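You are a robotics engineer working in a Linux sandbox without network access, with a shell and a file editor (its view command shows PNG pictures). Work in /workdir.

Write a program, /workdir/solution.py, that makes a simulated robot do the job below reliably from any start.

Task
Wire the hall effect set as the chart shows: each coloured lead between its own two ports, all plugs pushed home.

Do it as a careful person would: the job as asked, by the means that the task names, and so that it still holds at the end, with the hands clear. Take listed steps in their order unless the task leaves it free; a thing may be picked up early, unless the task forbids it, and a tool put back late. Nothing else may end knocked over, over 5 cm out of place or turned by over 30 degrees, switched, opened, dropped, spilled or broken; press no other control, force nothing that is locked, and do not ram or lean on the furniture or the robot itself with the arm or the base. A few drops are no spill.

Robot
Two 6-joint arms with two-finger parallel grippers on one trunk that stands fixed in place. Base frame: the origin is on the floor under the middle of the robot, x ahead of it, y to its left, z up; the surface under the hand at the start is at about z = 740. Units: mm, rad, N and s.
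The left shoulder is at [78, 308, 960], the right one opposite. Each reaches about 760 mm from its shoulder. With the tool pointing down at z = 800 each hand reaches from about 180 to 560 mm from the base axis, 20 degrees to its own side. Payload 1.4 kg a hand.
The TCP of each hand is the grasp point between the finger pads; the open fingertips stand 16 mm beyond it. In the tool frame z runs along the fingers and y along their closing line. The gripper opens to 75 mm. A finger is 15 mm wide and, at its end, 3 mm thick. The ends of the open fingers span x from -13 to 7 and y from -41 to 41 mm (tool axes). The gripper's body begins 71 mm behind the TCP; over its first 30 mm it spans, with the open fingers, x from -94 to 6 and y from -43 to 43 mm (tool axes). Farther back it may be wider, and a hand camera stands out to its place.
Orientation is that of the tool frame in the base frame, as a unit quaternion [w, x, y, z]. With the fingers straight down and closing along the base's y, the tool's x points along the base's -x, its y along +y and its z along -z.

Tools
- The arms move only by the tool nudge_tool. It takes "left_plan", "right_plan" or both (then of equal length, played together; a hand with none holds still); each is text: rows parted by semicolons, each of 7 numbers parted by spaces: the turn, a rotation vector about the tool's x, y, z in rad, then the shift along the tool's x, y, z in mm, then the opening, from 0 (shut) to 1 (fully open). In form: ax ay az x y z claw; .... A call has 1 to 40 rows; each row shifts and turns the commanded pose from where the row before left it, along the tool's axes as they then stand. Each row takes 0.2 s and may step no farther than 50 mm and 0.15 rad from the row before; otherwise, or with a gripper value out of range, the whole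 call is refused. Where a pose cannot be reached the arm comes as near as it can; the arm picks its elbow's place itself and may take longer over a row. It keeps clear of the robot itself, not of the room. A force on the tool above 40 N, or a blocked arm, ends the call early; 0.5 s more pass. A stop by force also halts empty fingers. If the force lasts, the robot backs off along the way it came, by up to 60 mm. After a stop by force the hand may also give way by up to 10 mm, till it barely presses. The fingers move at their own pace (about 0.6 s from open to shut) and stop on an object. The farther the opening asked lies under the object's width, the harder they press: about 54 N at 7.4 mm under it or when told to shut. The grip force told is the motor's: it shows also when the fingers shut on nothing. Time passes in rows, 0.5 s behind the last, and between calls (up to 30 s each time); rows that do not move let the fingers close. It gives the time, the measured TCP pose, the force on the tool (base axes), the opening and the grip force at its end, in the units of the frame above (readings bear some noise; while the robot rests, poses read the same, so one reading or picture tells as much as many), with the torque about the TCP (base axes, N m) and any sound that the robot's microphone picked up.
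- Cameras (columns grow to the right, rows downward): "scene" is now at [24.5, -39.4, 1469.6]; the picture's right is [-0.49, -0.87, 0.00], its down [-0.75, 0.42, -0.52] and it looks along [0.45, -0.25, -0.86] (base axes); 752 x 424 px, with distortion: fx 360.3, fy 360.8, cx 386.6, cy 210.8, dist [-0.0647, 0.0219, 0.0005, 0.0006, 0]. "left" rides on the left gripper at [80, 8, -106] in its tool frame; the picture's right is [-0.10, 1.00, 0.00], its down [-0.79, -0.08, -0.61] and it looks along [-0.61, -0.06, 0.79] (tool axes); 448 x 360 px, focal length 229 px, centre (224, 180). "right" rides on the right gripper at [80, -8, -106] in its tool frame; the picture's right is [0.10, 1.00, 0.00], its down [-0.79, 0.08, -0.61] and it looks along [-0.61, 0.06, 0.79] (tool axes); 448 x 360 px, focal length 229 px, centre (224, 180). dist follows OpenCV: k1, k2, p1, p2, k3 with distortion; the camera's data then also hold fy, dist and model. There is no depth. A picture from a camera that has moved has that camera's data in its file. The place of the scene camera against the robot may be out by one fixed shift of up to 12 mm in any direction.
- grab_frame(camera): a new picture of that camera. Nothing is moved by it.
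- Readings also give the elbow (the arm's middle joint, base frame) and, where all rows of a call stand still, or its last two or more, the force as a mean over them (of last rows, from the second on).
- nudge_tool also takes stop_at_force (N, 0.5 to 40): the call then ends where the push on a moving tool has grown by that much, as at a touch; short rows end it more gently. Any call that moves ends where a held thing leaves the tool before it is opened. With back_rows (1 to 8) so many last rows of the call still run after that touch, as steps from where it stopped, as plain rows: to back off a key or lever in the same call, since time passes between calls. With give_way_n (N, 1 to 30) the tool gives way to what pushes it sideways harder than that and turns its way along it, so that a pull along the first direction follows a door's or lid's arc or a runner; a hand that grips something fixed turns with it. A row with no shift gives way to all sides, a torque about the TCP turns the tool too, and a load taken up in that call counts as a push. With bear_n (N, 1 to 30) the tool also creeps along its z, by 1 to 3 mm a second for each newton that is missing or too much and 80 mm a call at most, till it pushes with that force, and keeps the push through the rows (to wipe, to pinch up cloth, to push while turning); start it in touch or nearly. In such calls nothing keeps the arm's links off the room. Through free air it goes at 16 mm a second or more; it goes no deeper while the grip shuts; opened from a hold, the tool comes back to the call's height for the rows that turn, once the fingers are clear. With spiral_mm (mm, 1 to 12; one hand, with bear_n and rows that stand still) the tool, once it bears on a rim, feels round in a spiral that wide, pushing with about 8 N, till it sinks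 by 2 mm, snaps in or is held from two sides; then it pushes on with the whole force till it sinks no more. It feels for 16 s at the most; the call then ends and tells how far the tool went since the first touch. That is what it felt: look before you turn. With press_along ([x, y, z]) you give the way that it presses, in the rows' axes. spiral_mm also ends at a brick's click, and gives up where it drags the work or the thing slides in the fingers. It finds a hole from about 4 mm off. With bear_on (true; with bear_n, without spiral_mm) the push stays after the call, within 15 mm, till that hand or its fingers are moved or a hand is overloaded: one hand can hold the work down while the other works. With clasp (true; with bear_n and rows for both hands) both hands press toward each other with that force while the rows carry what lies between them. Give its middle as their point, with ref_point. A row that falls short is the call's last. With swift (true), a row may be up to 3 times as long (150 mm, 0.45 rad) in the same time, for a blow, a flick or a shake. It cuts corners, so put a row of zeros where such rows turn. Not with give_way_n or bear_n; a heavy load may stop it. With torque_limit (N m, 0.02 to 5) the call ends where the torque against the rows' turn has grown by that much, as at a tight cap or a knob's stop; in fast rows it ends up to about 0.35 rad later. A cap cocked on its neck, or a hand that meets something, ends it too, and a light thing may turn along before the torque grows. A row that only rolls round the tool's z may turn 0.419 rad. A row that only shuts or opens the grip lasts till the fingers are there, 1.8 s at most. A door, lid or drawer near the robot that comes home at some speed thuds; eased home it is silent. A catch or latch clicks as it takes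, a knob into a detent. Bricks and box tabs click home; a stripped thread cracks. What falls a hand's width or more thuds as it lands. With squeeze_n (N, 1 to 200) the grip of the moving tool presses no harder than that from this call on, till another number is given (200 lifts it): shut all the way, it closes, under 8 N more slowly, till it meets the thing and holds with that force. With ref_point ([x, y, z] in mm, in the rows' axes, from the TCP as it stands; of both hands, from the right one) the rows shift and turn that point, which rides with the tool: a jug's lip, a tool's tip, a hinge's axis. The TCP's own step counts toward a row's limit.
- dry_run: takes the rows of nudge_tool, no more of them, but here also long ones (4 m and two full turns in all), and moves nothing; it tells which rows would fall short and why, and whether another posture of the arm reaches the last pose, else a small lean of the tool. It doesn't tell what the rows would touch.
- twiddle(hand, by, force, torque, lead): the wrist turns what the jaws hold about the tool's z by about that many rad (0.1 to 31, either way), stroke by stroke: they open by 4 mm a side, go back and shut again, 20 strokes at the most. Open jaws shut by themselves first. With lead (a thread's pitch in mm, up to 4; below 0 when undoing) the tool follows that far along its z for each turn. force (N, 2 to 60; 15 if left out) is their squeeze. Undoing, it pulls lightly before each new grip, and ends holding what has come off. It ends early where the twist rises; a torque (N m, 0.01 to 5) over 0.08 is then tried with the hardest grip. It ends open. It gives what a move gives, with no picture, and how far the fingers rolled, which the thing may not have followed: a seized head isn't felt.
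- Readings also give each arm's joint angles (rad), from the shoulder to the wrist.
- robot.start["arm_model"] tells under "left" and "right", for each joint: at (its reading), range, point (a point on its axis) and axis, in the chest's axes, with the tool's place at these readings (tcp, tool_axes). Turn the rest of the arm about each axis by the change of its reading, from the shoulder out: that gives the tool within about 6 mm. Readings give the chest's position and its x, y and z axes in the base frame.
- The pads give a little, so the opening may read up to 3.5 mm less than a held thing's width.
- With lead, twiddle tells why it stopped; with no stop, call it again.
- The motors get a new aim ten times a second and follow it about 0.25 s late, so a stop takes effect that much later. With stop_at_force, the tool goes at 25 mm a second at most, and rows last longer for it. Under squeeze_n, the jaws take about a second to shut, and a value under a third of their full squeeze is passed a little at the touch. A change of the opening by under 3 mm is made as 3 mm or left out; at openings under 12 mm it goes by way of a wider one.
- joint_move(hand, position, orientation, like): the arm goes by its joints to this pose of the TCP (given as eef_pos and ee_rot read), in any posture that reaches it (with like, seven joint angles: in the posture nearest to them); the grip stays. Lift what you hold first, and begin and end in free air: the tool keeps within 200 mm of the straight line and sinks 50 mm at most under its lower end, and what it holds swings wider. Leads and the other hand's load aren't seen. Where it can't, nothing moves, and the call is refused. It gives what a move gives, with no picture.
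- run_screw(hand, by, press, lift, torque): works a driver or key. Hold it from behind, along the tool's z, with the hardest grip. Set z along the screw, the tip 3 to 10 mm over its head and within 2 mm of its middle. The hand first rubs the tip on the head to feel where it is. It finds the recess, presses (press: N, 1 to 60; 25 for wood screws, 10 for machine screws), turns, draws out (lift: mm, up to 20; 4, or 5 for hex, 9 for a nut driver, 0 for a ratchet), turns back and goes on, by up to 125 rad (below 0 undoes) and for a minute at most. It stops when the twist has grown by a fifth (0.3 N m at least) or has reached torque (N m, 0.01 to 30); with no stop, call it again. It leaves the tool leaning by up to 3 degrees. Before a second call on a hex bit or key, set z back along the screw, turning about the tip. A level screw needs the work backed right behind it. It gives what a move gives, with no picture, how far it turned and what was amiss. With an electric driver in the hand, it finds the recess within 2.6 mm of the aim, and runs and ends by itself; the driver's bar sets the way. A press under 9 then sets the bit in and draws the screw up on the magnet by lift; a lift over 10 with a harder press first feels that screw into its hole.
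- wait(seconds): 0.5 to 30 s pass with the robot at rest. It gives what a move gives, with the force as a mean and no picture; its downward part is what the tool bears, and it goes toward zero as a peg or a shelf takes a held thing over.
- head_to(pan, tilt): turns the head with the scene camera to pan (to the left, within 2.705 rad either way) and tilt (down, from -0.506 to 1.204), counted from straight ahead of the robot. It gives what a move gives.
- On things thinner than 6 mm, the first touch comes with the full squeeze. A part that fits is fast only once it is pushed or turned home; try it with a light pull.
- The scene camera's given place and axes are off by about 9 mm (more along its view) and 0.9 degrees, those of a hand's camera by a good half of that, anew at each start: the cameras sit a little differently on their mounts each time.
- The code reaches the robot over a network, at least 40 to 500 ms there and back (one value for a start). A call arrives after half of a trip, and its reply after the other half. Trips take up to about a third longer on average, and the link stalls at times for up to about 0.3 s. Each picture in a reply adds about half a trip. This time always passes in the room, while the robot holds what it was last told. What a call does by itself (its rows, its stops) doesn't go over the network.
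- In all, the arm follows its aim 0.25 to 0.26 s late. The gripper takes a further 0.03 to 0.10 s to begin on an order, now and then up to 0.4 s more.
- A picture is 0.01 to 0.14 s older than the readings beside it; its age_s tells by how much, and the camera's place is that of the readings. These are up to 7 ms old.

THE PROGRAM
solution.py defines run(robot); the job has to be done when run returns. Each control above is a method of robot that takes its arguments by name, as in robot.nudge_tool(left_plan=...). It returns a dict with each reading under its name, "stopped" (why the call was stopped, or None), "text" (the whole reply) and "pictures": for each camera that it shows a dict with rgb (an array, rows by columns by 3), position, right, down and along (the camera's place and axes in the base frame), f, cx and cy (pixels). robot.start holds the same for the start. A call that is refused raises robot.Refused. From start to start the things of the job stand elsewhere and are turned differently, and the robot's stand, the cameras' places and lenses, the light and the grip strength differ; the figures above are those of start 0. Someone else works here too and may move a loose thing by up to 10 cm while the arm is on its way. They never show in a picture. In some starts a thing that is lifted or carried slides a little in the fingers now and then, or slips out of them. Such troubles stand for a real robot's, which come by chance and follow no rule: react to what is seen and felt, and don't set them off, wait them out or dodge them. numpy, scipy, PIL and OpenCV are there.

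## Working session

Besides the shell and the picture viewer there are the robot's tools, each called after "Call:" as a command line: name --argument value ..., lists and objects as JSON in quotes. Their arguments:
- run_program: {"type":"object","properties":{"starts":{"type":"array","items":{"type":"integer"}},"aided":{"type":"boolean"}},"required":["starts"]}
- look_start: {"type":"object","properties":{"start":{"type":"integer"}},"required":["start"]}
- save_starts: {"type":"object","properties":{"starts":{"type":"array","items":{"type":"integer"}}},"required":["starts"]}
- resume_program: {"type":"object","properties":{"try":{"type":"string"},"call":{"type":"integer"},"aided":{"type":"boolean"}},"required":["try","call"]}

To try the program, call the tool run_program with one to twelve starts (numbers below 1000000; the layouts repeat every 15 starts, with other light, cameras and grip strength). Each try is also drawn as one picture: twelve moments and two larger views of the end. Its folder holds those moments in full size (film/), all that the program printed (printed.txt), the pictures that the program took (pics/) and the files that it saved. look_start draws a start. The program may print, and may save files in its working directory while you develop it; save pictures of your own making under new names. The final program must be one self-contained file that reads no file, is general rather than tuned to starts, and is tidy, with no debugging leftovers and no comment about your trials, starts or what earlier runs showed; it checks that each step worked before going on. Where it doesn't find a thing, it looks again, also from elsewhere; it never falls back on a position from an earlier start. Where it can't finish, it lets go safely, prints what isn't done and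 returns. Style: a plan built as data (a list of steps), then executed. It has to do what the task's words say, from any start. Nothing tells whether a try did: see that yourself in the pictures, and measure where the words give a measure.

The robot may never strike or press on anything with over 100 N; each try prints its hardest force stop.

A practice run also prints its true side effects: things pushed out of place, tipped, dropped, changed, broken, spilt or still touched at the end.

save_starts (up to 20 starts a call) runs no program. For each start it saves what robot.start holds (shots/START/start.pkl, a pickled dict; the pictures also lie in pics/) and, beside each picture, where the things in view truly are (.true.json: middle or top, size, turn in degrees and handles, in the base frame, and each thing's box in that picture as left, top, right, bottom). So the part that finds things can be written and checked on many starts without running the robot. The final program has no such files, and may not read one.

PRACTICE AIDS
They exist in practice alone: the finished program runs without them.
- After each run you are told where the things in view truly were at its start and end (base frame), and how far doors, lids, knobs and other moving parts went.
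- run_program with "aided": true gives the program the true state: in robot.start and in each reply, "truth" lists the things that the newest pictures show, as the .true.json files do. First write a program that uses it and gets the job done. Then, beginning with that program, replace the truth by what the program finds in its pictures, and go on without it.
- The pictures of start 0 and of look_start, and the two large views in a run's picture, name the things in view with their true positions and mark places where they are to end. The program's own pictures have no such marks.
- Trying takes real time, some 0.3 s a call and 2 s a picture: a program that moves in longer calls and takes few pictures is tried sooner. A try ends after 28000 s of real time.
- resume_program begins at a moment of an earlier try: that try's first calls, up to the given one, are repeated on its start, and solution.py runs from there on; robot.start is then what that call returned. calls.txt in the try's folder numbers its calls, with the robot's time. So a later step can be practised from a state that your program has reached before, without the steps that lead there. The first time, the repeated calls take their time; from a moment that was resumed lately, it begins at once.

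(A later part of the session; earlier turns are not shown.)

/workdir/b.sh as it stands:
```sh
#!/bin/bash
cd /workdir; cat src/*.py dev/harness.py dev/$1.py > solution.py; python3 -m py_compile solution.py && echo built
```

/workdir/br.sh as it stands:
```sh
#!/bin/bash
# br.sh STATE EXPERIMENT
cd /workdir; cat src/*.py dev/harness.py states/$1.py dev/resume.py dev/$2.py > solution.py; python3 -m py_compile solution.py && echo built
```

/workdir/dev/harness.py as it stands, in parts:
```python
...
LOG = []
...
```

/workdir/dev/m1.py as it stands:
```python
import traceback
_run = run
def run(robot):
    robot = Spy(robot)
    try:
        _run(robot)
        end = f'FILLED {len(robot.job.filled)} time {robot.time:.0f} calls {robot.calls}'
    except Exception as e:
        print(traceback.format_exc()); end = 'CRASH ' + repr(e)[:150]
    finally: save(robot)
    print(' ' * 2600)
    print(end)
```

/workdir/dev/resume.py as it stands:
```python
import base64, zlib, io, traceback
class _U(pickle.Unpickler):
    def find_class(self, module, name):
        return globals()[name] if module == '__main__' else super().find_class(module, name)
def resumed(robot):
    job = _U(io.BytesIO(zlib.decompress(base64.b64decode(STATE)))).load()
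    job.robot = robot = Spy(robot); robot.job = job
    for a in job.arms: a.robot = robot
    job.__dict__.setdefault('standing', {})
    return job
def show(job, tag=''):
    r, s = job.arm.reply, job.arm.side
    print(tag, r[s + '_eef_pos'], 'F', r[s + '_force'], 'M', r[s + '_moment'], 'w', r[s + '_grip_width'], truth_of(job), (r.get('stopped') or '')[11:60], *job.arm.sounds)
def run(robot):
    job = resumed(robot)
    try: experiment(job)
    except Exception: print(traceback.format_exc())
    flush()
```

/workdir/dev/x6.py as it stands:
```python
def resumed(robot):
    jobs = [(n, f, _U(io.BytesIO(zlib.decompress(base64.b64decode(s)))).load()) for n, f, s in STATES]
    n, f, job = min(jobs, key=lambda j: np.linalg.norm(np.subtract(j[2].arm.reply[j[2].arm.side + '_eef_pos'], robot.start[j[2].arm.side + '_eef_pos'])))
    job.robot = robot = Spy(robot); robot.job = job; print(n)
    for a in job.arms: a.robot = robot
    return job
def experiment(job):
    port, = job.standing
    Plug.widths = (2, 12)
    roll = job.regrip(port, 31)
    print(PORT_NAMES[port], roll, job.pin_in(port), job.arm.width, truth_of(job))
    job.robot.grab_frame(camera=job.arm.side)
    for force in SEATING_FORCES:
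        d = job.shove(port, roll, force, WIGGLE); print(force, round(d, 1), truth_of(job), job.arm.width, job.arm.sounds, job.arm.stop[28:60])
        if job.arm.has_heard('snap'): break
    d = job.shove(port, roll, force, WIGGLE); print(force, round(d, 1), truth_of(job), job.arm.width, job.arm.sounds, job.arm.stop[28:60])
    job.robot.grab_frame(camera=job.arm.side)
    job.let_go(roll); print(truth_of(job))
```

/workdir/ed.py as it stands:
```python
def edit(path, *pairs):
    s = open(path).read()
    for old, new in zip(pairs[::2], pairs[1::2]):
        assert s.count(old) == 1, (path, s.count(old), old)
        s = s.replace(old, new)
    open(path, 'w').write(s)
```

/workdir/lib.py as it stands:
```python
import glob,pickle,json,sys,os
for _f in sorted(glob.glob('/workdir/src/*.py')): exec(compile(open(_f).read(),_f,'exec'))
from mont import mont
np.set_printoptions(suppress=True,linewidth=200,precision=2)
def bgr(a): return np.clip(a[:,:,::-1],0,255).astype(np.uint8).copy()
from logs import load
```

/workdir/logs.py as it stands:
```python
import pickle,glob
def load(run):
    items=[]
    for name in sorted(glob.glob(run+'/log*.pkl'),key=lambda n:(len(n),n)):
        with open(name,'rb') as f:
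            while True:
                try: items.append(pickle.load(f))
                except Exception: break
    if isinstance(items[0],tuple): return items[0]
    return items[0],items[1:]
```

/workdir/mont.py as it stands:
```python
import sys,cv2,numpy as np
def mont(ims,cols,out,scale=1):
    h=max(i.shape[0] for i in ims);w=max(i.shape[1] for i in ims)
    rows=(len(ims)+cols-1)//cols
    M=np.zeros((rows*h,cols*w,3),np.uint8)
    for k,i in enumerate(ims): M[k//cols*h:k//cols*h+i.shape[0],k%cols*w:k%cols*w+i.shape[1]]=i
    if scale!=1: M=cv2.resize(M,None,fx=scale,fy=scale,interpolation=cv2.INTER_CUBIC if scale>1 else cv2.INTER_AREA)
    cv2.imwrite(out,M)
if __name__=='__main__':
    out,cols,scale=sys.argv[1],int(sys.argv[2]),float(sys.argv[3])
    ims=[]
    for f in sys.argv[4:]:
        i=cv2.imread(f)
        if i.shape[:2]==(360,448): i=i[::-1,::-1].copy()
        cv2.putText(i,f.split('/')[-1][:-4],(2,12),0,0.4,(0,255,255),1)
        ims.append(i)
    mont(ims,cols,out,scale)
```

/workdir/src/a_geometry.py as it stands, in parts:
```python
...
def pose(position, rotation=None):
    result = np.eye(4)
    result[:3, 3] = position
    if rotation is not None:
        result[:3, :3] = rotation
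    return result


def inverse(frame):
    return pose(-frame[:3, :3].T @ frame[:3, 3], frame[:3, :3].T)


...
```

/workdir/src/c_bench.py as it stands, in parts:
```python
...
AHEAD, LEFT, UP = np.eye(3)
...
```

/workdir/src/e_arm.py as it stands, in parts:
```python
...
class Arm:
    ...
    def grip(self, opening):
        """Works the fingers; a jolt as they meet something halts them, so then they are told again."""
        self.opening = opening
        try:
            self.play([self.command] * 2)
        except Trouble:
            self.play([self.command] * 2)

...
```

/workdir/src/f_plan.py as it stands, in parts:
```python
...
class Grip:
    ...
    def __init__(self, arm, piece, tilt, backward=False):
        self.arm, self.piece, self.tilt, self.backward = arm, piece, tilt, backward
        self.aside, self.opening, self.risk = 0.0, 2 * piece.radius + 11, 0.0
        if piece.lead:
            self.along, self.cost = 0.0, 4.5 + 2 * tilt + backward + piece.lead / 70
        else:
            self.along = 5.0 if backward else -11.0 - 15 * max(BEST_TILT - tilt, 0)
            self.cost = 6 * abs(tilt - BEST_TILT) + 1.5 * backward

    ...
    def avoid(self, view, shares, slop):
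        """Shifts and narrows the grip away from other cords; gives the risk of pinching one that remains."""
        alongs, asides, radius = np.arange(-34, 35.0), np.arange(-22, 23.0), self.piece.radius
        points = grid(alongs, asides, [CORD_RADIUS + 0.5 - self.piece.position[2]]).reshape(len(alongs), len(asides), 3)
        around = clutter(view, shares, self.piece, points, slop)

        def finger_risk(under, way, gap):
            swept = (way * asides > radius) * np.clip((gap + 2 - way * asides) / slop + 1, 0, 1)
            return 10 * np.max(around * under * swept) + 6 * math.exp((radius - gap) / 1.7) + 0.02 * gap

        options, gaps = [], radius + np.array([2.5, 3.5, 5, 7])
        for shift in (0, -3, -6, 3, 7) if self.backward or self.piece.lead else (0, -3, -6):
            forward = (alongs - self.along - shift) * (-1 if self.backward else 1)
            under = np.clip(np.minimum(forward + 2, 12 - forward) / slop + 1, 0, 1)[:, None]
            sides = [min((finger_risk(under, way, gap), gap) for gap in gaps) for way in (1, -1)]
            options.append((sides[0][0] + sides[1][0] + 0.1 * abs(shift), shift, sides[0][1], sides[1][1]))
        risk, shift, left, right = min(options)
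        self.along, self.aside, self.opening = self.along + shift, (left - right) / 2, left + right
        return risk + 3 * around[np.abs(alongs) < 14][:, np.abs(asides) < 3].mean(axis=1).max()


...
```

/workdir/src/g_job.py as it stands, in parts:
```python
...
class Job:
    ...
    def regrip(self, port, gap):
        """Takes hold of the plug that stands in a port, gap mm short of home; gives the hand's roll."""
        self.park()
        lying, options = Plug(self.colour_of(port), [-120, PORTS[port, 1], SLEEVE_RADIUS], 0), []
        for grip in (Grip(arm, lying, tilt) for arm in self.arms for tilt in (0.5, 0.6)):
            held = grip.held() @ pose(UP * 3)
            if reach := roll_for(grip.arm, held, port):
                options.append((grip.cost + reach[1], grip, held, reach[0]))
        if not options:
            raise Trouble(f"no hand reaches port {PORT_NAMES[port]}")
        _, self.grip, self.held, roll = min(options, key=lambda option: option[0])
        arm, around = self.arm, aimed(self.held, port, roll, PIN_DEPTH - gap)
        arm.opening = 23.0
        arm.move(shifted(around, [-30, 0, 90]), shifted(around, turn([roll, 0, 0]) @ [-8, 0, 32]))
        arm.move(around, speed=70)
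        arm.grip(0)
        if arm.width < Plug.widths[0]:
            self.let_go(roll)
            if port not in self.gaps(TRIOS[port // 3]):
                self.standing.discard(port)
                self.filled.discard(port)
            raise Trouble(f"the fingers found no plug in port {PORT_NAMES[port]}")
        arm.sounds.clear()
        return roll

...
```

Call:
resume_program --try "050_start157" --call 95 --aided true

```text
start 157: the program ran to its end; ended at 180 s after 17 calls; force stops 0; side effects: none; picture: runs/053_start157/film.png
truly, at the start (base frame, mm): blue lead middle [279.0, 204.0, 742.0]; blue plug middle [399.0, 251.0, 745.0], turned -81.0 degrees; blue plug middle [388.0, 168.0, 745.0], turned -89.0 degrees; red lead middle [281.0, 96.0, 743.0]; red plug middle [398.0, 115.0, 745.0], turned -101.0 degrees; red plug middle [389.0, 35.0, 745.0], turned -101.0 degrees; white lead middle [327.0, -113.0, 743.0]; white plug middle [400.0, -14.0, 745.0], turned -58.0 degrees; white plug middle [446.0, -88.0, 745.0], turned -57.0 degrees; black lead middle [316.0, -195.0, 743.0]; black plug middle [430.0, -159.0, 745.0], turned -94.0 degrees; black plug middle [430.0, -235.0, 745.0], turned -90.0 degrees; yellow lead middle [387.0, -378.0, 743.0]; yellow plug middle [461.0, -281.0, 745.0], turned -58.0 degrees; yellow plug middle [507.0, -353.0, 745.0], turned -58.0 degrees; green lead middle [382.0, -553.0, 743.0]
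truly, at the end (base frame, mm): blue lead middle [279.0, 204.0, 742.0]; blue plug middle [399.0, 251.0, 745.0], turned -81.0 degrees; blue plug middle [388.0, 168.0, 745.0], turned -89.0 degrees; red lead middle [388.0, 139.0, 754.0]; red plug middle [543.0, 135.0, 776.0], turned -90.0 degrees; red plug middle [397.0, 16.0, 746.0], turned -141.0 degrees; white lead middle [284.0, -249.0, 743.0]; white plug middle [357.0, -94.0, 746.0], turned -56.0 degrees; white plug middle [391.0, -380.0, 746.0], turned -116.0 degrees; black lead middle [388.0, -135.0, 743.0]; black plug middle [465.0, -193.0, 746.0], turned 67.0 degrees; black plug middle [415.0, -248.0, 746.0], turned 3.0 degrees; yellow lead middle [387.0, -378.0, 743.0]; yellow plug middle [461.0, -281.0, 745.0], turned -58.0 degrees; yellow plug middle [507.0, -353.0, 745.0], turned -58.0 degrees; green lead middle [382.0, -553.0, 743.0]
050_157_95
OUT+ -0.0 [-0.26  0.24  2.68] 9.4 ([537.0, 135.0, 776.0], -89.0, 89)
14 -0.3 ([538.0, 135.0, 776.0], -90.0, 90) 9.6 [] ): the arm was blocked; the comm
17 0.6 ([539.0, 135.0, 776.0], -90.0, 90) 9.6 [] ): the arm was blocked; the comm
20 4.9 ([543.0, 135.0, 776.0], -90.0, 91) 9.6 ['heard: snap'] ): the arm was blocked; the comm
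20 5.0 ([543.0, 135.0, 776.0], -90.0, 90) 9.6 ['heard: snap'] ): the arm was blocked; the comm
([543.0, 135.0, 776.0], -90.0, 90)
```

```bash
cd /workdir && sed -i 's/job.regrip(port, 18)/job.regrip(port, 31)/' dev/x6.py && ./br.sh stuck x6
```

```text
built
```

Call:
resume_program --try "050_start157" --call 95 --aided true

```text
start 157: the program ran to its end; ended at 186 s after 21 calls; force stops 0; side effects: none; picture: runs/054_start157/film.png
truly, at the start (base frame, mm): blue lead middle [279.0, 204.0, 742.0]; blue plug middle [399.0, 251.0, 745.0], turned -81.0 degrees; blue plug middle [388.0, 168.0, 745.0], turned -89.0 degrees; red lead middle [281.0, 96.0, 743.0]; red plug middle [398.0, 115.0, 745.0], turned -101.0 degrees; red plug middle [389.0, 35.0, 745.0], turned -101.0 degrees; white lead middle [327.0, -113.0, 743.0]; white plug middle [400.0, -14.0, 745.0], turned -58.0 degrees; white plug middle [446.0, -88.0, 745.0], turned -57.0 degrees; black lead middle [316.0, -195.0, 743.0]; black plug middle [430.0, -159.0, 745.0], turned -94.0 degrees; black plug middle [430.0, -235.0, 745.0], turned -90.0 degrees; yellow lead middle [387.0, -378.0, 743.0]; yellow plug middle [461.0, -281.0, 745.0], turned -58.0 degrees; yellow plug middle [507.0, -353.0, 745.0], turned -58.0 degrees; green lead middle [382.0, -553.0, 743.0]
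truly, at the end (base frame, mm): blue lead middle [279.0, 204.0, 742.0]; blue plug middle [399.0, 251.0, 745.0], turned -81.0 degrees; blue plug middle [388.0, 168.0, 745.0], turned -89.0 degrees; red lead middle [388.0, 139.0, 754.0]; red plug middle [543.0, 135.0, 776.0], turned -90.0 degrees; red plug middle [397.0, 16.0, 746.0], turned -141.0 degrees; white lead middle [284.0, -249.0, 743.0]; white plug middle [357.0, -94.0, 746.0], turned -56.0 degrees; white plug middle [391.0, -380.0, 746.0], turned -116.0 degrees; black lead middle [388.0, -135.0, 743.0]; black plug middle [465.0, -193.0, 746.0], turned 67.0 degrees; black plug middle [415.0, -248.0, 746.0], turned 3.0 degrees; yellow lead middle [387.0, -378.0, 743.0]; yellow plug middle [461.0, -281.0, 745.0], turned -58.0 degrees; yellow plug middle [507.0, -353.0, 745.0], turned -58.0 degrees; green lead middle [382.0, -553.0, 743.0]
050_157_95
OUT+ -0.0 [-11.71  -0.32   3.9 ] 6.0 ([537.0, 134.0, 776.0], -88.0, 90)
14 -11.8 ([538.0, 135.0, 776.0], -90.0, 91) 6.0 [] ): the arm was blocked; the comm
17 -11.2 ([539.0, 135.0, 775.0], -89.0, 91) 6.0 [] ): the arm was blocked; the comm
20 -10.7 ([539.0, 135.0, 775.0], -90.0, 91) 6.0 [] ): the arm was blocked; the comm
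22 -10.2 ([540.0, 135.0, 775.0], -89.0, 91) 6.0 [] ): the arm was blocked; the comm
24 -6.9 ([543.0, 135.0, 776.0], -90.0, 90) 6.0 ['heard: snap'] ): the arm was blocked; the comm
24 -6.7 ([543.0, 135.0, 776.0], -90.0, 90) 6.0 ['heard: snap'] ): the arm was blocked; the comm
([543.0, 135.0, 776.0], -90.0, 90)
```

```bash
cd /workdir && cat > an30.py <<'EOF'
# outcome of first insertions by where along the plug it was taken
import sys,re,pickle
from lib import *
rows=[]
for run in sys.argv[1:]:
    try: st,LOG=load(run)
    except Exception: continue
    cur=None; calls=[]; last=None
    for l in LOG:
        if l['kind']=='step':
            if l['name']=='insert' and last in('pick','lift_out'): cur=dict(run=run[5:],lift=last=='lift_out',tries=0); rows.append(cur)
            else: cur=None
            last=l['name']
        if l['kind']=='call' and l['name']=='nudge_tool': calls.append(l)
        if cur is None: continue
        if l['kind']=='pic' and 'held0' in l and 'along' not in cur:
            cur['along']=inverse(l['held0'])[0,3]; cur['tilt']=math.asin(l['held0'][2,0]); d=inverse(l['held0'])@l['held']
            cur['pitch']=math.degrees(math.asin(d[2,0])); cur['fit']=l['fit']; cur['seen']=inverse(l['held'])[0,3]
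        if l['kind']=='push': cur['tries']+=1; cur['in']=l['ok']
        if l['kind']=='home' and 'H' not in cur:
            w=[c['reply'].get('stopped') or '' for c in calls[-len(l['seq']):]]
            cur['H']=any('hand on' in s or 'limit' in s for s in w); cur['snap']=any('!' in s for s in l['seq']); cur['port']=l['port']
pickle.dump(rows,open('/tmp/an30.pkl','wb'))
EOF
python3 an30.py runs/050_* runs/038_* runs/034_* runs/030_* runs/028_*; python3 - <<'EOF'
import pickle,numpy as np
R=[r for r in pickle.load(open('/tmp/an30.pkl','rb')) if 'along' in r]
for lo,hi in((-30,-18.5),(-18.5,-15.5),(-15.5,-12.5),(-12.5,-9),(-9,10)):
    S=[r for r in R if lo<=r['along']<hi]
    if S: print(lo,hi,len(S),'|pitch| 50/90',np.percentile([abs(r['pitch']) for r in S],[50,90]).round(1),'fit',np.median([r['fit'] for r in S]).round(2),'first try',np.mean([r['tries']==1 and r['in'] for r in S]).round(2),'never in',sum(not r.get('in') for r in S),'H',sum(r.get('H',0) for r in S),'unseated',sum(not r.get('snap',1) for r in S))
print([(r['port'],round(r['along'],1),round(r['seen'],1),round(r['tilt'],2),round(r['pitch'])) for r in R if r.get('H')])
for t in (0.3,0.4,0.5,0.6,0.7):
    S=[r for r in R if abs(r['tilt']-t)<0.05]; print(t,len(S),sum(r.get('H',0) for r in S))
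EOF
```

```text
-30 -18.5 2 |pitch| 50/90 [1.1 1.9] fit 0.53 first try 1.0 never in 0 H 0 unseated 0
-18.5 -15.5 17 |pitch| 50/90 [0.4 2.6] fit 0.53 first try 0.76 never in 2 H 2 unseated 1
-15.5 -12.5 116 |pitch| 50/90 [0.4 2.4] fit 0.53 first try 0.81 never in 3 H 1 unseated 3
-12.5 -9 593 |pitch| 50/90 [0.4 1.7] fit 0.54 first try 0.78 never in 7 H 24 unseated 16
-9 10 12 |pitch| 50/90 [1.1 2.5] fit 0.52 first try 0.5 never in 1 H 4 unseated 2
[(1, np.float64(-10.7), np.float64(-10.0), 0.51, 0), (7, np.float64(-11.7), np.float64(-11.3), 0.5, 0), (10, np.float64(-12.3), np.float64(-10.2), 0.5, 4), (7, np.float64(-11.8), np.float64(-10.4), 0.5, 0), (0, np.float64(-8.4), np.float64(-8.0), 0.51, -1), (1, np.float64(-11.8), np.float64(-11.3), 0.5, 0), (9, np.float64(-9.0), np.float64(-9.6), 0.51, 0), (7, np.float64(-10.9), np.float64(-10.0), 0.51, 1), (3, np.float64(-10.1), np.float64(-9.5), 0.5, 1), (7, np.float64(-12.0), np.float64(-10.3), 0.5, 0), (8, np.float64(-17.7), np.float64(-14.8), 0.3, 3), (8, np.float64(-9.0), np.float64(-7.5), 0.5, 2), (7, np.float64(-9.6), np.float64(-8.0), 0.51, 0), (0, np.float64(-13.2), np.float64(-13.8), 0.3, -1), (1, np.float64(-11.3), np.float64(-10.0), 0.5, 3), (3, np.float64(-11.4), np.float64(-11.2), 0.5, 0), (8, np.float64(-11.0), np.float64(-14.7), 0.5, -3), (0, np.float64(-11.4), np.float64(-9.2), 0.5, 2), (4, np.float64(-9.6), np.float64(-7.5), 0.51, 1), (3, np.float64(-16.2), np.float64(-14.7), 0.3, 0), (5, np.float64(-9.7), np.float64(-8.7), 0.51, 1), (7, np.float64(-9.3), np.float64(-8.7), 0.51, 0), (7, np.float64(-11.2), np.float64(-9.5), 0.5, 0), (7, np.float64(-10.0), np.float64(-9.2), 0.51, 0), (10, np.float64(-8.3), np.float64(-7.7), 0.51, 0), (0, np.float64(-8.5), np.float64(-7.7), 0.51, 0), (7, np.float64(-9.4), np.float64(-8.6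), 0.5, 0), (5, np.float64(-10.2), np.float64(-8.6), 0.5, 1), (4, np.float64(-10.2), np.float64(-7.6), 0.5, 6), (4, np.float64(-11.2), np.float64(-7.6), 0.5, 11), (10, np.float64(-11.6), np.float64(-8.6), 0.5, 7)]
0.3 8 3
0.4 4 0
0.5 670 28
0.6 31 0
0.7 27 0
```

```bash
cd /workdir && grep -n "\-11\b\|along" src/f_plan.py src/g_job.py src/d_plugs.py | grep -v "alongs" | cut -c1-170 | head -40; python3 - <<'EOF'
from ed import edit
edit('src/f_plan.py',
'5.0 if backward else -11.0 - 15','5.0 if backward else -14.0 - 15',
'else (0, -3, -6):','else (0, -3, 3):')
edit('src/g_job.py',
'''        """Takes hold of the plug that stands in a port, gap mm short of home; gives the hand's roll."""
''','''        """Takes hold of the rear end of a plug that stands in a port, gap mm short of home; gives the hand's roll."""
''',
'''            held = grip.held() @ pose(UP * 3)
''','''            grip.along -= 6
            held = grip.held() @ pose(UP * 3)
''')
EOF
awk 'length>120' src/*.py; grep -n "def fit_held_plug" -A48 src/d_plugs.py
```

```text
src/f_plan.py:33:            self.along, self.cost = 0.0, 4.5 + 2 * tilt + backward + piece.lead / 70
src/f_plan.py:35:            self.along = 5.0 if backward else -11.0 - 15 * max(BEST_TILT - tilt, 0)
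src/f_plan.py:41:        x, y, _ = apply(self.piece.frame, [self.along, self.aside, 0])
src/f_plan.py:84:        self.along, self.aside, self.opening = self.along + shift, (left - right) / 2, left + right
src/f_plan.py:167:    """A held plug's pose, corrected along the camera's line of sight where its pin met the box at an unlikely depth."""
src/f_plan.py:196:def looking_along(arm, y):
src/f_plan.py:197:    """The tool's pose with its camera over the plugs at y, looking along the row toward the other arm."""
src/g_job.py:11:SAFE_RISK = 4.5                               # of pinching another cord along with a plug
src/g_job.py:176:        crowding = sum(self.seen.crowding(colour, points + ahead * along) * weight
src/g_job.py:177:                       for along, weight in ((-22, 10), (-6, 22), (12, 10)))
src/g_job.py:363:        """Lifts the held lead until it hangs free, then lays it down along a path."""
src/g_job.py:659:            tool = looking_along(arm, arm.outward * (np.abs(PORTS[ports, 1]).max() + beyond))
src/d_plugs.py:61:    along, shifts = np.linspace(0, 1, 40)[:, None], grid(*[np.arange(-30, 61, 2.0)] * 2)[..., None, None]
src/d_plugs.py:66:        lines = start + along * (end - start) + inward * (shifts[:, 0] * (1 - along) + shifts[:, 1] * along)
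src/d_plugs.py:111:    def add(part, sign, along, aside, raised=0.0):
src/d_plugs.py:112:        points.append(np.array([1.0, 0, 0]) * along + side * aside + toward * raised)
src/d_plugs.py:117:        for along in (-12, -6, 0, 6, 12):
src/d_plugs.py:118:            add("side", 1, along, way * (SLEEVE_RADIUS - slack))
src/d_plugs.py:119:            add("side", -1, along, way * (SLEEVE_RADIUS + slack))
src/d_plugs.py:120:            add("core", 1, along, way * 1.5)
src/d_plugs.py:125:        for along in (20, 26):
src/d_plugs.py:126:            add("ahead", -1, along + stretch, way * 3.2, behind * 4)
src/d_plugs.py:127:        for along, radius in ((-19, 3.9), (-23, 3.1)):
src/d_plugs.py:128:            add("boot", 1, along, way * max(radius - slack, 0))
src/d_plugs.py:129:            add("boot", -1, along, way * (radius + slack), -behind * 2)
src/d_plugs.py:130:    for along in (36, 42):
src/d_plugs.py:131:        add("ahead", -1, along + stretch, 0)
src/d_plugs.py:132:    for along in (-27, -31):
src/d_plugs.py:133:        add("cord", 1, along, 0)
src/d_plugs.py:152:    """Points, CORD_STEP apart, along the cord that leaves a point of the table in a direction, as far as it is seen."""
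src/d_plugs.py:211:    """A straight bit of cord on the table, headed toward its loose plug, whose middle is lead mm further along."""
src/d_plugs.py:275:        if all(abs(along) > 30 or abs(aside) > 8 for along, aside, _ in offsets):
src/d_plugs.py:297:# The edges of a held plug: place along it, radius, degrees to both sides of its top, weight, whether on its outline.
src/d_plugs.py:313:    along, radius, angle, weight, outline = np.array([
src/d_plugs.py:316:    inner, outer = (np.c_[along, (radius + d) * np.sin(angle), (radius + d) * np.cos(angle)] for d in (-0.72, 0.72))
src/d_plugs.py:320:    by_light = (outline == 0) | ((along > 14) & (colour not in HUES))
src/d_plugs.py:341:# The edges of a plug seen from its side: their points (along, aside, toward the camera), the way out of it, weight.
311:def fit_held_plug(view, ground, colour, held):
312-    """The pose in the tool frame, near held, at which a plug fits the picture of its hand, and how well it fits."""
313-    along, radius, angle, weight, outline = np.array([
314-        (x, r, math.radians(way * a), w / len(angles), on)
315-        for x, r, angles, w, on in HELD_EDGES for a in angles for way in (-1, 1)]).T
316-    inner, outer = (np.c_[along, (radius + d) * np.sin(angle), (radius + d) * np.cos(angle)] for d in (-0.72, 0.72))
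317-    beyond = grid([-28, -32], [-4, 4], [0])
318-    if colour != "black":
319-        beyond = np.vstack([grid([SLEEVE_END], [-3, 0, 3], [8, 10.5]), beyond])
320-    by_light = (outline == 0) | ((along > 14) & (colour not in HUES))
321-    like, light = likeness(view.rgb / ground, colour), np.log(view.grey + 15)
322-    share = colour_shares(view.rgb, ground)[colour]
323-    sight = unit(-apply(inverse(held), view.frame[:3, 3]) * [1, 0, 1])
324-    ways = np.array([np.cross(sight, LEFT), sight, LEFT])
325-    tries = grid(np.arange(-9, 9.1, 0.75), [0], [-0.5, 0.5], np.arange(-0.45, 0.37, 0.03), [0])
326-    for span in (1, 1, 0.5, 0.25, 0):
327-        rotations = np.array([turn([0, -pitch, yaw]) for pitch, yaw in tries[:, 3:]])
328-        origins = (tries[:, :3] @ ways)[:, None]
329-        inside, outside, clear = (view.project(apply(held, origins + points @ rotations.transpose(0, 2, 1)))
330-                                  for points in (inner, outer, beyond))
331-        edges = np.abs(sample(light, inside) - sample(light, outside))
332-        steps = np.where(by_light, edges, sample(like, inside) - sample(like, outside))
333-        fits = ((0.55 * steps / (np.abs(steps) + 0.4) + 0.45 * edges / (edges + 0.4)) @ weight / weight.sum()
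334-                - 0.04 * sample(share, clear).sum(axis=1))
335-        best = (fits - 0.02 * np.log1p((tries / [1.5, 3, 0.8, 0.04, 0.04]) ** 2).sum(axis=1)).argmax()
336-        found = held @ pose(tries[best, :3] @ ways, rotations[best])
337-        tries = tries[best] + grid(*[[-span, 0, span]] * 5) * [0.6, 3, 0.6, 0.03, 0.06]
338-    return found, fits[best]
339-
340-
341-# The edges of a plug seen from its side: their points (along, aside, toward the camera), the way out of it, weight.
342-SIDE_EDGES = [(grid([-12, -9, -6, -3], [5.5], [0]), LEFT, 0.5), (grid([0, 3, 6, 9], [5.5], [0]), LEFT, 0.5),
343-              (grid([-15], [4.4, 4.9], [0]), -AHEAD, 1.0), (grid([-15], [0.8, 2.4], [5.2]), -AHEAD, 0.5),
344-              (grid([15], [3, 4.3], [4]), AHEAD, 0.5), (grid([-25], [2.5], [0]), -AHEAD, 0.3),
345-              (np.array([[-18, 3.75, 0], [-20, 3.5, 0], [-22, 3.25, 0]]), LEFT, 0.3)]
346-
347-
348-def standing_out(view, port):
349-    """How far the plug in a port stands out from home, in a picture from over the row; None if it is unclear."""
350-    side = unit(np.cross(view.frame[:3, 3] - PORTS[port], AHEAD))
351-    outs, fits = np.arange(-6, 15, 0.2), 0.0
352-    middles = plane_grid(PORTS[port] - AHEAD * SLEEVE_END, -AHEAD, side, outs, np.arange(-9, 9, 0.3))[:, :, None]
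353-    for (points, outward, weight), way in itertools.product(SIDE_EDGES, (-1, 1)):
354-        axes = np.array([AHEAD, side * way, np.cross(AHEAD, side)])
355-        inside, outside = (sample(view.rgb, view.project(middles + (points + outward * d) @ axes)) for d in (-0.7, 0.7))
356-        contrast = (inside - outside) / (inside + outside + 40).mean(axis=-1, keepdims=True)
357-        step = np.linalg.norm(contrast.mean(axis=2), axis=-1)
358-        fits = fits + weight * step / (step + 0.25) / (2 * sum(weight for *_, weight in SIDE_EDGES))
359-    row, column = np.unravel_index(fits.argmax(), fits.shape)
```

```bash
cd /workdir && ./b.sh m1; rm -rf keep/src_055; cp -r src keep/src_055; sed -i "s/print(' ' \* 2600)/print('.' + ' ' * 2600)/" dev/harness.py; tail -8 dev/m1.py
```

```text
built
    try:
        _run(robot)
        end = f'FILLED {len(robot.job.filled)} time {robot.time:.0f} calls {robot.calls}'
    except Exception as e:
        print(traceback.format_exc()); end = 'CRASH ' + repr(e)[:150]
    finally: save(robot)
    print(' ' * 2600)
    print(end)
```

Call:
run_program --starts '[160,161,162,163,164,165,166,167,168,169,170,171]' --aided true

```text
start 160: the program ran to its end; ended at 715 s after 450 calls; force stops 0; side effects: none; picture: runs/055_start160/film.png
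truly, at the start (base frame, mm): blue lead middle [351.0, 282.0, 743.0]; blue plug middle [472.0, 290.0, 745.0], turned -106.0 degrees; blue plug middle [448.0, 209.0, 745.0], turned -106.0 degrees; red lead middle [325.0, 125.0, 743.0]; red plug middle [438.0, 172.0, 745.0], turned -88.0 degrees; red plug middle [441.0, 87.0, 745.0], turned -88.0 degrees; white lead middle [250.0, -80.0, 743.0]; white plug middle [372.0, -83.0, 745.0], turned -113.0 degrees; white plug middle [340.0, -163.0, 745.0], turned -112.0 degrees; black lead middle [332.0, -53.0, 743.0]; black plug middle [447.0, -12.0, 745.0], turned -91.0 degrees; black plug middle [445.0, -97.0, 745.0], turned -90.0 degrees; yellow lead middle [276.0, -269.0, 743.0]; yellow plug middle [396.0, -292.0, 745.0], turned -121.0 degrees; yellow plug middle [351.0, -364.0, 745.0], turned -121.0 degrees; green lead middle [319.0, -498.0, 743.0]
truly, at the end (base frame, mm): blue lead middle [407.0, -277.0, 763.0]; blue plug middle [493.0, -355.0, 776.0], turned -90.0 degrees; blue plug middle [493.0, -178.0, 776.0], turned -90.0 degrees; red lead middle [386.0, 48.0, 757.0]; red plug middle [493.0, 135.0, 776.0], turned -90.0 degrees; red plug middle [493.0, -42.0, 776.0], turned -90.0 degrees; white lead middle [435.0, -344.0, 775.0]; white plug middle [493.0, -223.0, 776.0], turned -90.0 degrees; white plug middle [493.0, -400.0, 776.0], turned 89.0 degrees; black lead middle [393.0, -21.0, 757.0]; black plug middle [493.0, 90.0, 776.0], turned -90.0 degrees; black plug middle [493.0, -133.0, 776.0], turned -90.0 degrees; yellow lead middle [393.0, -199.0, 757.0]; yellow plug middle [493.0, -88.0, 776.0], turned -90.0 degrees; yellow plug middle [493.0, -310.0, 776.0], turned -90.0 degrees; green lead middle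 [389.0, 99.0, 766.0]
                                                                                                                                                                                                                                                                                                                                                                                                                                                                                                                                                                                                                                                                                                                                                                                                                                                                                                                                                                                                                                                                                                                                                                                                                                                                                                                                                                                                                                                                                                                                                                                                                                                                                                                                                                                                                                                                                                                                                                                                                                                                                                                                                                                                                                                                                                                                                                                                                                                                          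                                                                                            
FILLED 12 time 715 calls 450

start 161: the program ran to its end; ended at 1038 s after 687 calls; force stops 0; side effects: none; picture: runs/055_start161/film.png
truly, at the start (base frame, mm): blue lead middle [261.0, 218.0, 742.0]; blue plug middle [379.0, 248.0, 745.0], turned -96.0 degrees; blue plug middle [370.0, 164.0, 745.0], turned -96.0 degrees; red lead middle [378.0, 43.0, 743.0]; red plug middle [500.0, 43.0, 745.0], turned -110.0 degrees; red plug middle [470.0, -37.0, 745.0], turned -110.0 degrees; white lead middle [387.0, -146.0, 743.0]; white plug middle [494.0, -87.0, 745.0], turned -81.0 degrees; white plug middle [507.0, -171.0, 745.0], turned -81.0 degrees; black lead middle [311.0, -117.0, 744.0]; black plug middle [431.0, -140.0, 746.0], turned -122.0 degrees; black plug middle [387.0, -213.0, 746.0], turned -121.0 degrees; yellow lead middle [369.0, -258.0, 745.0]; yellow plug middle [486.0, -233.0, 745.0], turned -98.0 degrees; yellow plug middle [475.0, -317.0, 745.0], turned -98.0 degrees; green lead middle [252.0, -354.0, 742.0]
truly, at the end (base frame, mm): blue lead middle [487.0, -285.0, 773.0]; blue plug middle [543.0, -178.0, 776.0], turned -90.0 degrees; blue plug middle [543.0, -355.0, 776.0], turned -90.0 degrees; red lead middle [437.0, 47.0, 755.0]; red plug middle [543.0, 135.0, 776.0], turned -90.0 degrees; red plug middle [543.0, -43.0, 776.0], turned -90.0 degrees; white lead middle [437.0, -316.0, 757.0]; white plug middle [543.0, -223.0, 776.0], turned -90.0 degrees; white plug middle [543.0, -400.0, 776.0], turned -90.0 degrees; black lead middle [446.0, -18.0, 760.0]; black plug middle [543.0, -133.0, 776.0], turned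 -90.0 degrees; black plug middle [543.0, 90.0, 776.0], turned 90.0 degrees; yellow lead middle [444.0, -197.0, 755.0]; yellow plug middle [543.0, -88.0, 776.0], turned -90.0 degrees; yellow plug middle [543.0, -310.0, 776.0], turned -90.0 degrees; green lead middle [451.0, 89.0, 770.0]
                                                                                                                                                                                                                                                                                                                                                                                                                                                                                                                                                                                                                                                                                                                                                                                                                                                                                                                                                                                                                                                                                                                                                                                                                                                                                                                                                                                                                                                                                                                                                                                                                                                                                                                                                                                                                                                                                                                                                                                                                                                                                                                                                                                                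                                                                                                                                                                                                                                                                                                                                                                     
FILLED 12 time 1038 calls 687

start 162: the program ran to its end; ended at 1097 s after 589 calls; force stops 0; side effects: none; picture: runs/055_start162/film.png
truly, at the start (base frame, mm): blue lead middle [327.0, 316.0, 743.0]; blue plug middle [442.0, 357.0, 745.0], turned -91.0 degrees; blue plug middle [441.0, 272.0, 745.0], turned -91.0 degrees; red lead middle [332.0, 159.0, 743.0]; red plug middle [427.0, 236.0, 745.0], turned -71.0 degrees; red plug middle [454.0, 156.0, 745.0], turned -71.0 degrees; white lead middle [300.0, -59.0, 743.0]; white plug middle [401.0, 10.0, 745.0], turned -76.0 degrees; white plug middle [422.0, -73.0, 745.0], turned -76.0 degrees; black lead middle [379.0, -73.0, 743.0]; black plug middle [492.0, -30.0, 745.0], turned -88.0 degrees; black plug middle [495.0, -114.0, 745.0], turned -91.0 degrees; yellow lead middle [329.0, -188.0, 743.0]; yellow plug middle [450.0, -179.0, 745.0], turned -106.0 degrees; yellow plug middle [427.0, -261.0, 745.0], turned -106.0 degrees; green lead middle [254.0, -276.0, 742.0]
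truly, at the end (base frame, mm): blue lead middle [459.0, -172.0, 763.0]; blue plug middle [543.0, -255.0, 776.0], turned -90.0 degrees; blue plug middle [543.0, -78.0, 776.0], turned -90.0 degrees; red lead middle [437.0, 147.0, 756.0]; red plug middle [543.0, 235.0, 776.0], turned -90.0 degrees; red plug middle [543.0, 57.0, 776.0], turned -90.0 degrees; white lead middle [437.0, -213.0, 757.0]; white plug middle [543.0, -123.0, 776.0], turned -90.0 degrees; white plug middle [543.0, -300.0, 776.0], turned -90.0 degrees; black lead middle [443.0, 80.0, 759.0]; black plug middle [543.0, 190.0, 776.0], turned -90.0 degrees; black plug middle [543.0, -33.0, 776.0], turned -90.0 degrees; yellow lead middle [443.0, -101.0, 757.0]; yellow plug middle [543.0, 12.0, 776.0], turned -90.0 degrees; yellow plug middle [543.0, -210.0, 776.0], turned -90.0 degrees; green lead middle [458.0, 192.0, 772.0]
                                                                                                                                                                                                                                                                                                                                                                                                                                                                                                                                                                                                                                                                                                                                                                                                                                                                                                                                                                                                                                                                                                                                                                                                                                                                                                                                                                                                                                                                                                                                                   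                                                                                                                                                                                                                                                                                                                                                                                                                                                                                                                                                                                                                                                                                                                                                                                                                                                                                                                                                                                                                  
FILLED 12 time 1096 calls 589

start 163: the program ran to its end; ended at 747 s after 447 calls; force stops 0; side effects: none; picture: runs/055_start163/film.png
truly, at the start (base frame, mm): blue lead middle [273.0, 139.0, 742.0]; blue plug middle [345.0, 238.0, 745.0], turned -56.0 degrees; blue plug middle [392.0, 168.0, 745.0], turned -56.0 degrees; red lead middle [379.0, 57.0, 743.0]; red plug middle [471.0, 120.0, 745.0], turned -83.0 degrees; red plug middle [511.0, 38.0, 745.0], turned -79.0 degrees; white lead middle [392.0, 41.0, 743.0]; white plug middle [521.0, 67.0, 745.0], turned -92.0 degrees; white plug middle [490.0, -7.0, 745.0], turned -95.0 degrees; black lead middle [369.0, -70.0, 743.0]; black plug middle [489.0, -93.0, 745.0], turned -121.0 degrees; black plug middle [445.0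, -166.0, 745.0], turned -121.0 degrees; yellow lead middle [369.0, -357.0, 743.0]; yellow plug middle [466.0, -284.0, 745.0], turned -68.0 degrees; yellow plug middle [492.0, -364.0, 745.0], turned -76.0 degrees; green lead middle [344.0, -470.0, 743.0]
truly, at the end (base frame, mm): blue lead middle [438.0, -272.0, 766.0]; blue plug middle [543.0, -355.0, 776.0], turned 90.0 degrees; blue plug middle [543.0, -178.0, 776.0], turned -90.0 degrees; red lead middle [436.0, 46.0, 757.0]; red plug middle [543.0, 135.0, 776.0], turned -90.0 degrees; red plug middle [543.0, -43.0, 776.0], turned -90.0 degrees; white lead middle [436.0, -312.0, 757.0]; white plug middle [543.0, -223.0, 776.0], turned -90.0 degrees; white plug middle [543.0, -400.0, 776.0], turned -90.0 degrees; black lead middle [443.0, -22.0, 758.0]; black plug middle [543.0, 90.0, 776.0], turned -90.0 degrees; black plug middle [543.0, -133.0, 776.0], turned -90.0 degrees; yellow lead middle [443.0, -200.0, 758.0]; yellow plug middle [543.0, -88.0, 776.0], turned -90.0 degrees; yellow plug middle [543.0, -310.0, 776.0], turned -90.0 degrees; green lead middle [438.0, 98.0, 767.0]
                                                                                                                                                                                                                                                                                                                                                                                                                                                                                                                                                                                                                                                                                                                                                                                                                                                                                                                                                                                                                                                                                                                                                                                                                                                                                   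                                                                                                                                                                                                                                                                                                                                                                                                                                                                                                                                                                                                                                                                                                                                                                                                                                                                                                                                                                                                                                                                                                                                                                                                                                                                                   
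FILLED 12 time 746 calls 447

start 164: the program ran to its end; ended at 745 s after 443 calls; force stops 1, the hardest at 40 N; side effects: none; picture: runs/055_start164/film.png
truly, at the start (base frame, mm): blue lead middle [259.0, 91.0, 742.0]; blue plug middle [338.0, 184.0, 745.0], turned -61.0 degrees; blue plug middle [380.0, 110.0, 745.0], turned -61.0 degrees; red lead middle [293.0, -35.0, 744.0]; red plug middle [392.0, 35.0, 745.0], turned -75.0 degrees; red plug middle [415.0, -47.0, 745.0], turned -76.0 degrees; white lead middle [351.0, -49.0, 743.0]; white plug middle [468.0, -10.0, 745.0], turned -92.0 degrees; white plug middle [463.0, -95.0, 745.0], turned -92.0 degrees; black lead middle [388.0, -243.0, 743.0]; black plug middle [509.0, -223.0, 745.0], turned -101.0 degrees; black plug middle [492.0, -307.0, 745.0], turned -100.0 degrees; yellow lead middle [308.0, -212.0, 743.0]; yellow plug middle [427.0, -180.0, 745.0], turned -94.0 degrees; yellow plug middle [418.0, -264.0, 745.0], turned -99.0 degrees; green lead middle [249.0, -418.0, 742.0]
truly, at the end (base frame, mm): blue lead middle [436.0, -266.0, 757.0]; blue plug middle [543.0, -178.0, 776.0], turned -90.0 degrees; blue plug middle [543.0, -355.0, 776.0], turned -90.0 degrees; red lead middle [437.0, 47.0, 757.0]; red plug middle [543.0, 135.0, 776.0], turned -90.0 degrees; red plug middle [543.0, -43.0, 776.0], turned -90.0 degrees; white lead middle [436.0, -312.0, 758.0]; white plug middle [543.0, -222.0, 776.0], turned -91.0 degrees; white plug middle [543.0, -400.0, 776.0], turned -90.0 degrees; black lead middle [443.0, -21.0, 758.0]; black plug middle [543.0, 90.0, 776.0], turned -90.0 degrees; black plug middle [543.0, -133.0, 776.0], turned -90.0 degrees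; yellow lead middle [443.0, -199.0, 758.0]; yellow plug middle [543.0, -88.0, 776.0], turned -90.0 degrees; yellow plug middle [543.0, -310.0, 776.0], turned -90.0 degrees; green lead middle [436.0, 90.0, 759.0]
                                                                                                                                                                                                                                                                                                                                                                                                                                                                                                                                                                                                                                                                                                                                                                                                                                                                                                                                                                                                                                                                                                                                                                                                                                                                                                                                                                                                                                                                                                                                                                                                                                                                                                                                                                                                                                                                                                                                                                                                                                                                                                                                                                                                                                                                           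                                                                                                                                                                                                                                                                                           
FILLED 12 time 744 calls 443

start 165: the program ran to its end; ended at 867 s after 488 calls; force stops 3, the hardest at 40 N; side effects: none; picture: runs/055_start165/film.png
truly, at the start (base frame, mm): blue lead middle [335.0, 130.0, 743.0]; blue plug middle [448.0, 176.0, 745.0], turned -88.0 degrees; blue plug middle [450.0, 91.0, 745.0], turned -88.0 degrees; red lead middle [342.0, 29.0, 743.0]; red plug middle [463.0, 48.0, 745.0], turned -101.0 degrees; red plug middle [446.0, -35.0, 745.0], turned -101.0 degrees; white lead middle [318.0, -25.0, 743.0]; white plug middle [436.0, 4.0, 745.0], turned -97.0 degrees; white plug middle [426.0, -81.0, 745.0], turned -97.0 degrees; black lead middle [395.0, -143.0, 743.0]; black plug middle [510.0, -101.0, 745.0], turned -91.0 degrees; black plug middle [509.0, -186.0, 745.0], turned -91.0 degrees; yellow lead middle [289.0, -243.0, 743.0]; yellow plug middle [408.0, -271.0, 745.0], turned -124.0 degrees; yellow plug middle [361.0, -342.0, 746.0], turned -123.0 degrees; green lead middle [376.0, -367.0, 743.0]
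truly, at the end (base frame, mm): blue lead middle [504.0, -285.0, 776.0]; blue plug middle [543.0, -178.0, 776.0], turned -90.0 degrees; blue plug middle [543.0, -355.0, 776.0], turned -90.0 degrees; red lead middle [437.0, 50.0, 757.0]; red plug middle [543.0, 135.0, 776.0], turned -90.0 degrees; red plug middle [543.0, -43.0, 776.0], turned -90.0 degrees; white lead middle [436.0, -312.0, 760.0]; white plug middle [543.0, -400.0, 776.0], turned 90.0 degrees; white plug middle [543.0, -223.0, 776.0], turned 90.0 degrees; black lead middle [443.0, -20.0, 757.0]; black plug middle [543.0, 90.0, 776.0], turned -90.0 degrees; black plug middle [543.0, -133.0, 776.0], turned -90.0 degrees; yellow lead middle [444.0, -201.0, 758.0]; yellow plug middle [543.0, -88.0, 776.0], turned -90.0 degrees; yellow plug middle [543.0, -310.0, 776.0], turned -90.0 degrees; green lead middle [436.0, 89.0, 759.0]
                                                                                                                                                                                                                                                                                                                                                                                                                                                                                                                                                                                                                                                                                                                                                                                                                                                                                                                                                                                                                                                                                                                                                                                                                                                                                                                                                                                                                                                                                                                                                   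                                                                                                                                                                                                                                                                                                                                                                                                                                                                                                                                                                                                                                                                                                                                                                                                                                                                                                                                                                                                                   
FILLED 12 time 866 calls 488

start 166: the program ran to its end; ended at 958 s after 581 calls; force stops 0; side effects: none; picture: runs/055_start166/film.png
truly, at the start (base frame, mm): blue lead middle [303.0, 270.0, 743.0]; blue plug middle [404.0, 339.0, 745.0], turned -76.0 degrees; blue plug middle [424.0, 256.0, 745.0], turned -76.0 degrees; red lead middle [293.0, 134.0, 743.0]; red plug middle [390.0, 207.0, 745.0], turned -74.0 degrees; red plug middle [414.0, 125.0, 745.0], turned -74.0 degrees; white lead middle [299.0, 14.0, 743.0]; white plug middle [415.0, 51.0, 745.0], turned -93.0 degrees; white plug middle [412.0, -34.0, 745.0], turned -93.0 degrees; black lead middle [253.0, -126.0, 743.0]; black plug middle [370.0, -88.0, 745.0], turned -92.0 degrees; black plug middle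 [366.0, -173.0, 745.0], turned -92.0 degrees; yellow lead middle [321.0, -278.0, 743.0]; yellow plug middle [438.0, -242.0, 745.0], turned -93.0 degrees; yellow plug middle [433.0, -327.0, 745.0], turned -93.0 degrees; green lead middle [328.0, -394.0, 743.0]
truly, at the end (base frame, mm): blue lead middle [388.0, -222.0, 765.0]; blue plug middle [493.0, -128.0, 776.0], turned -90.0 degrees; blue plug middle [493.0, -305.0, 776.0], turned -90.0 degrees; red lead middle [387.0, 97.0, 756.0]; red plug middle [493.0, 185.0, 776.0], turned -90.0 degrees; red plug middle [493.0, 7.0, 776.0], turned -90.0 degrees; white lead middle [387.0, -258.0, 764.0]; white plug middle [493.0, -350.0, 776.0], turned -90.0 degrees; white plug middle [493.0, -173.0, 776.0], turned 90.0 degrees; black lead middle [420.0, 27.0, 769.0]; black plug middle [493.0, 140.0, 776.0], turned 91.0 degrees; black plug middle [493.0, -82.0, 776.0], turned -90.0 degrees; yellow lead middle [394.0, -150.0, 756.0]; yellow plug middle [493.0, -38.0, 776.0], turned -90.0 degrees; yellow plug middle [493.0, -260.0, 776.0], turned -90.0 degrees; green lead middle [386.0, 140.0, 758.0]
                                                                                                                                                                                                                                                                                                                                                                                                                                                                                                                                                                                                                                                                                                                                                                                                                                                                                                                                                                                                                                                                                                                                                                                                                                                                                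                                                                                                                                                                                                                                                                                                                                                                                                                                                                                                                                                                                                                                                                                                                                                                                                                                                                                                                                                                                                                                                                                                                                                                                                                                                                                      
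FILLED 12 time 958 calls 581

start 167: the program ran to its end; ended at 677 s after 436 calls; force stops 0; side effects: none; picture: runs/055_start167/film.png
truly, at the start (base frame, mm): blue lead middle [269.0, 215.0, 742.0]; blue plug middle [370.0, 283.0, 745.0], turned -77.0 degrees; blue plug middle [390.0, 200.0, 745.0], turned -77.0 degrees; red lead middle [337.0, 72.0, 743.0]; red plug middle [436.0, 144.0, 745.0], turned -72.0 degrees; red plug middle [459.0, 64.0, 745.0], turned -79.0 degrees; white lead middle [366.0, 59.0, 743.0]; white plug middle [481.0, 103.0, 745.0], turned -90.0 degrees; white plug middle [480.0, 17.0, 745.0], turned -85.0 degrees; black lead middle [385.0, -69.0, 743.0]; black plug middle [494.0, -15.0, 745.0], turned -84.0 degrees; black plug middle [503.0, -99.0, 745.0], turned -84.0 degrees; yellow lead middle [309.0, -154.0, 743.0]; yellow plug middle [431.0, -154.0, 745.0], turned -110.0 degrees; yellow plug middle [402.0, -233.0, 745.0], turned -110.0 degrees; green lead middle [321.0, -292.0, 743.0]
truly, at the end (base frame, mm): blue lead middle [443.0, -181.0, 758.0]; blue plug middle [543.0, -78.0, 776.0], turned -90.0 degrees; blue plug middle [543.0, -255.0, 776.0], turned 89.0 degrees; red lead middle [437.0, 145.0, 757.0]; red plug middle [543.0, 235.0, 776.0], turned -90.0 degrees; red plug middle [543.0, 57.0, 776.0], turned -90.0 degrees; white lead middle [437.0, -206.0, 759.0]; white plug middle [543.0, -122.0, 776.0], turned -90.0 degrees; white plug middle [543.0, -300.0, 776.0], turned -90.0 degrees; black lead middle [443.0, 78.0, 758.0]; black plug middle [543.0, 190.0, 776.0], turned -90.0 degrees; black plug middle [543.0, -33.0, 776.0], turned -90.0 degrees; yellow lead middle [443.0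, -100.0, 758.0]; yellow plug middle [543.0, 12.0, 776.0], turned -90.0 degrees; yellow plug middle [543.0, -210.0, 776.0], turned -90.0 degrees; green lead middle [511.0, 221.0, 775.0]
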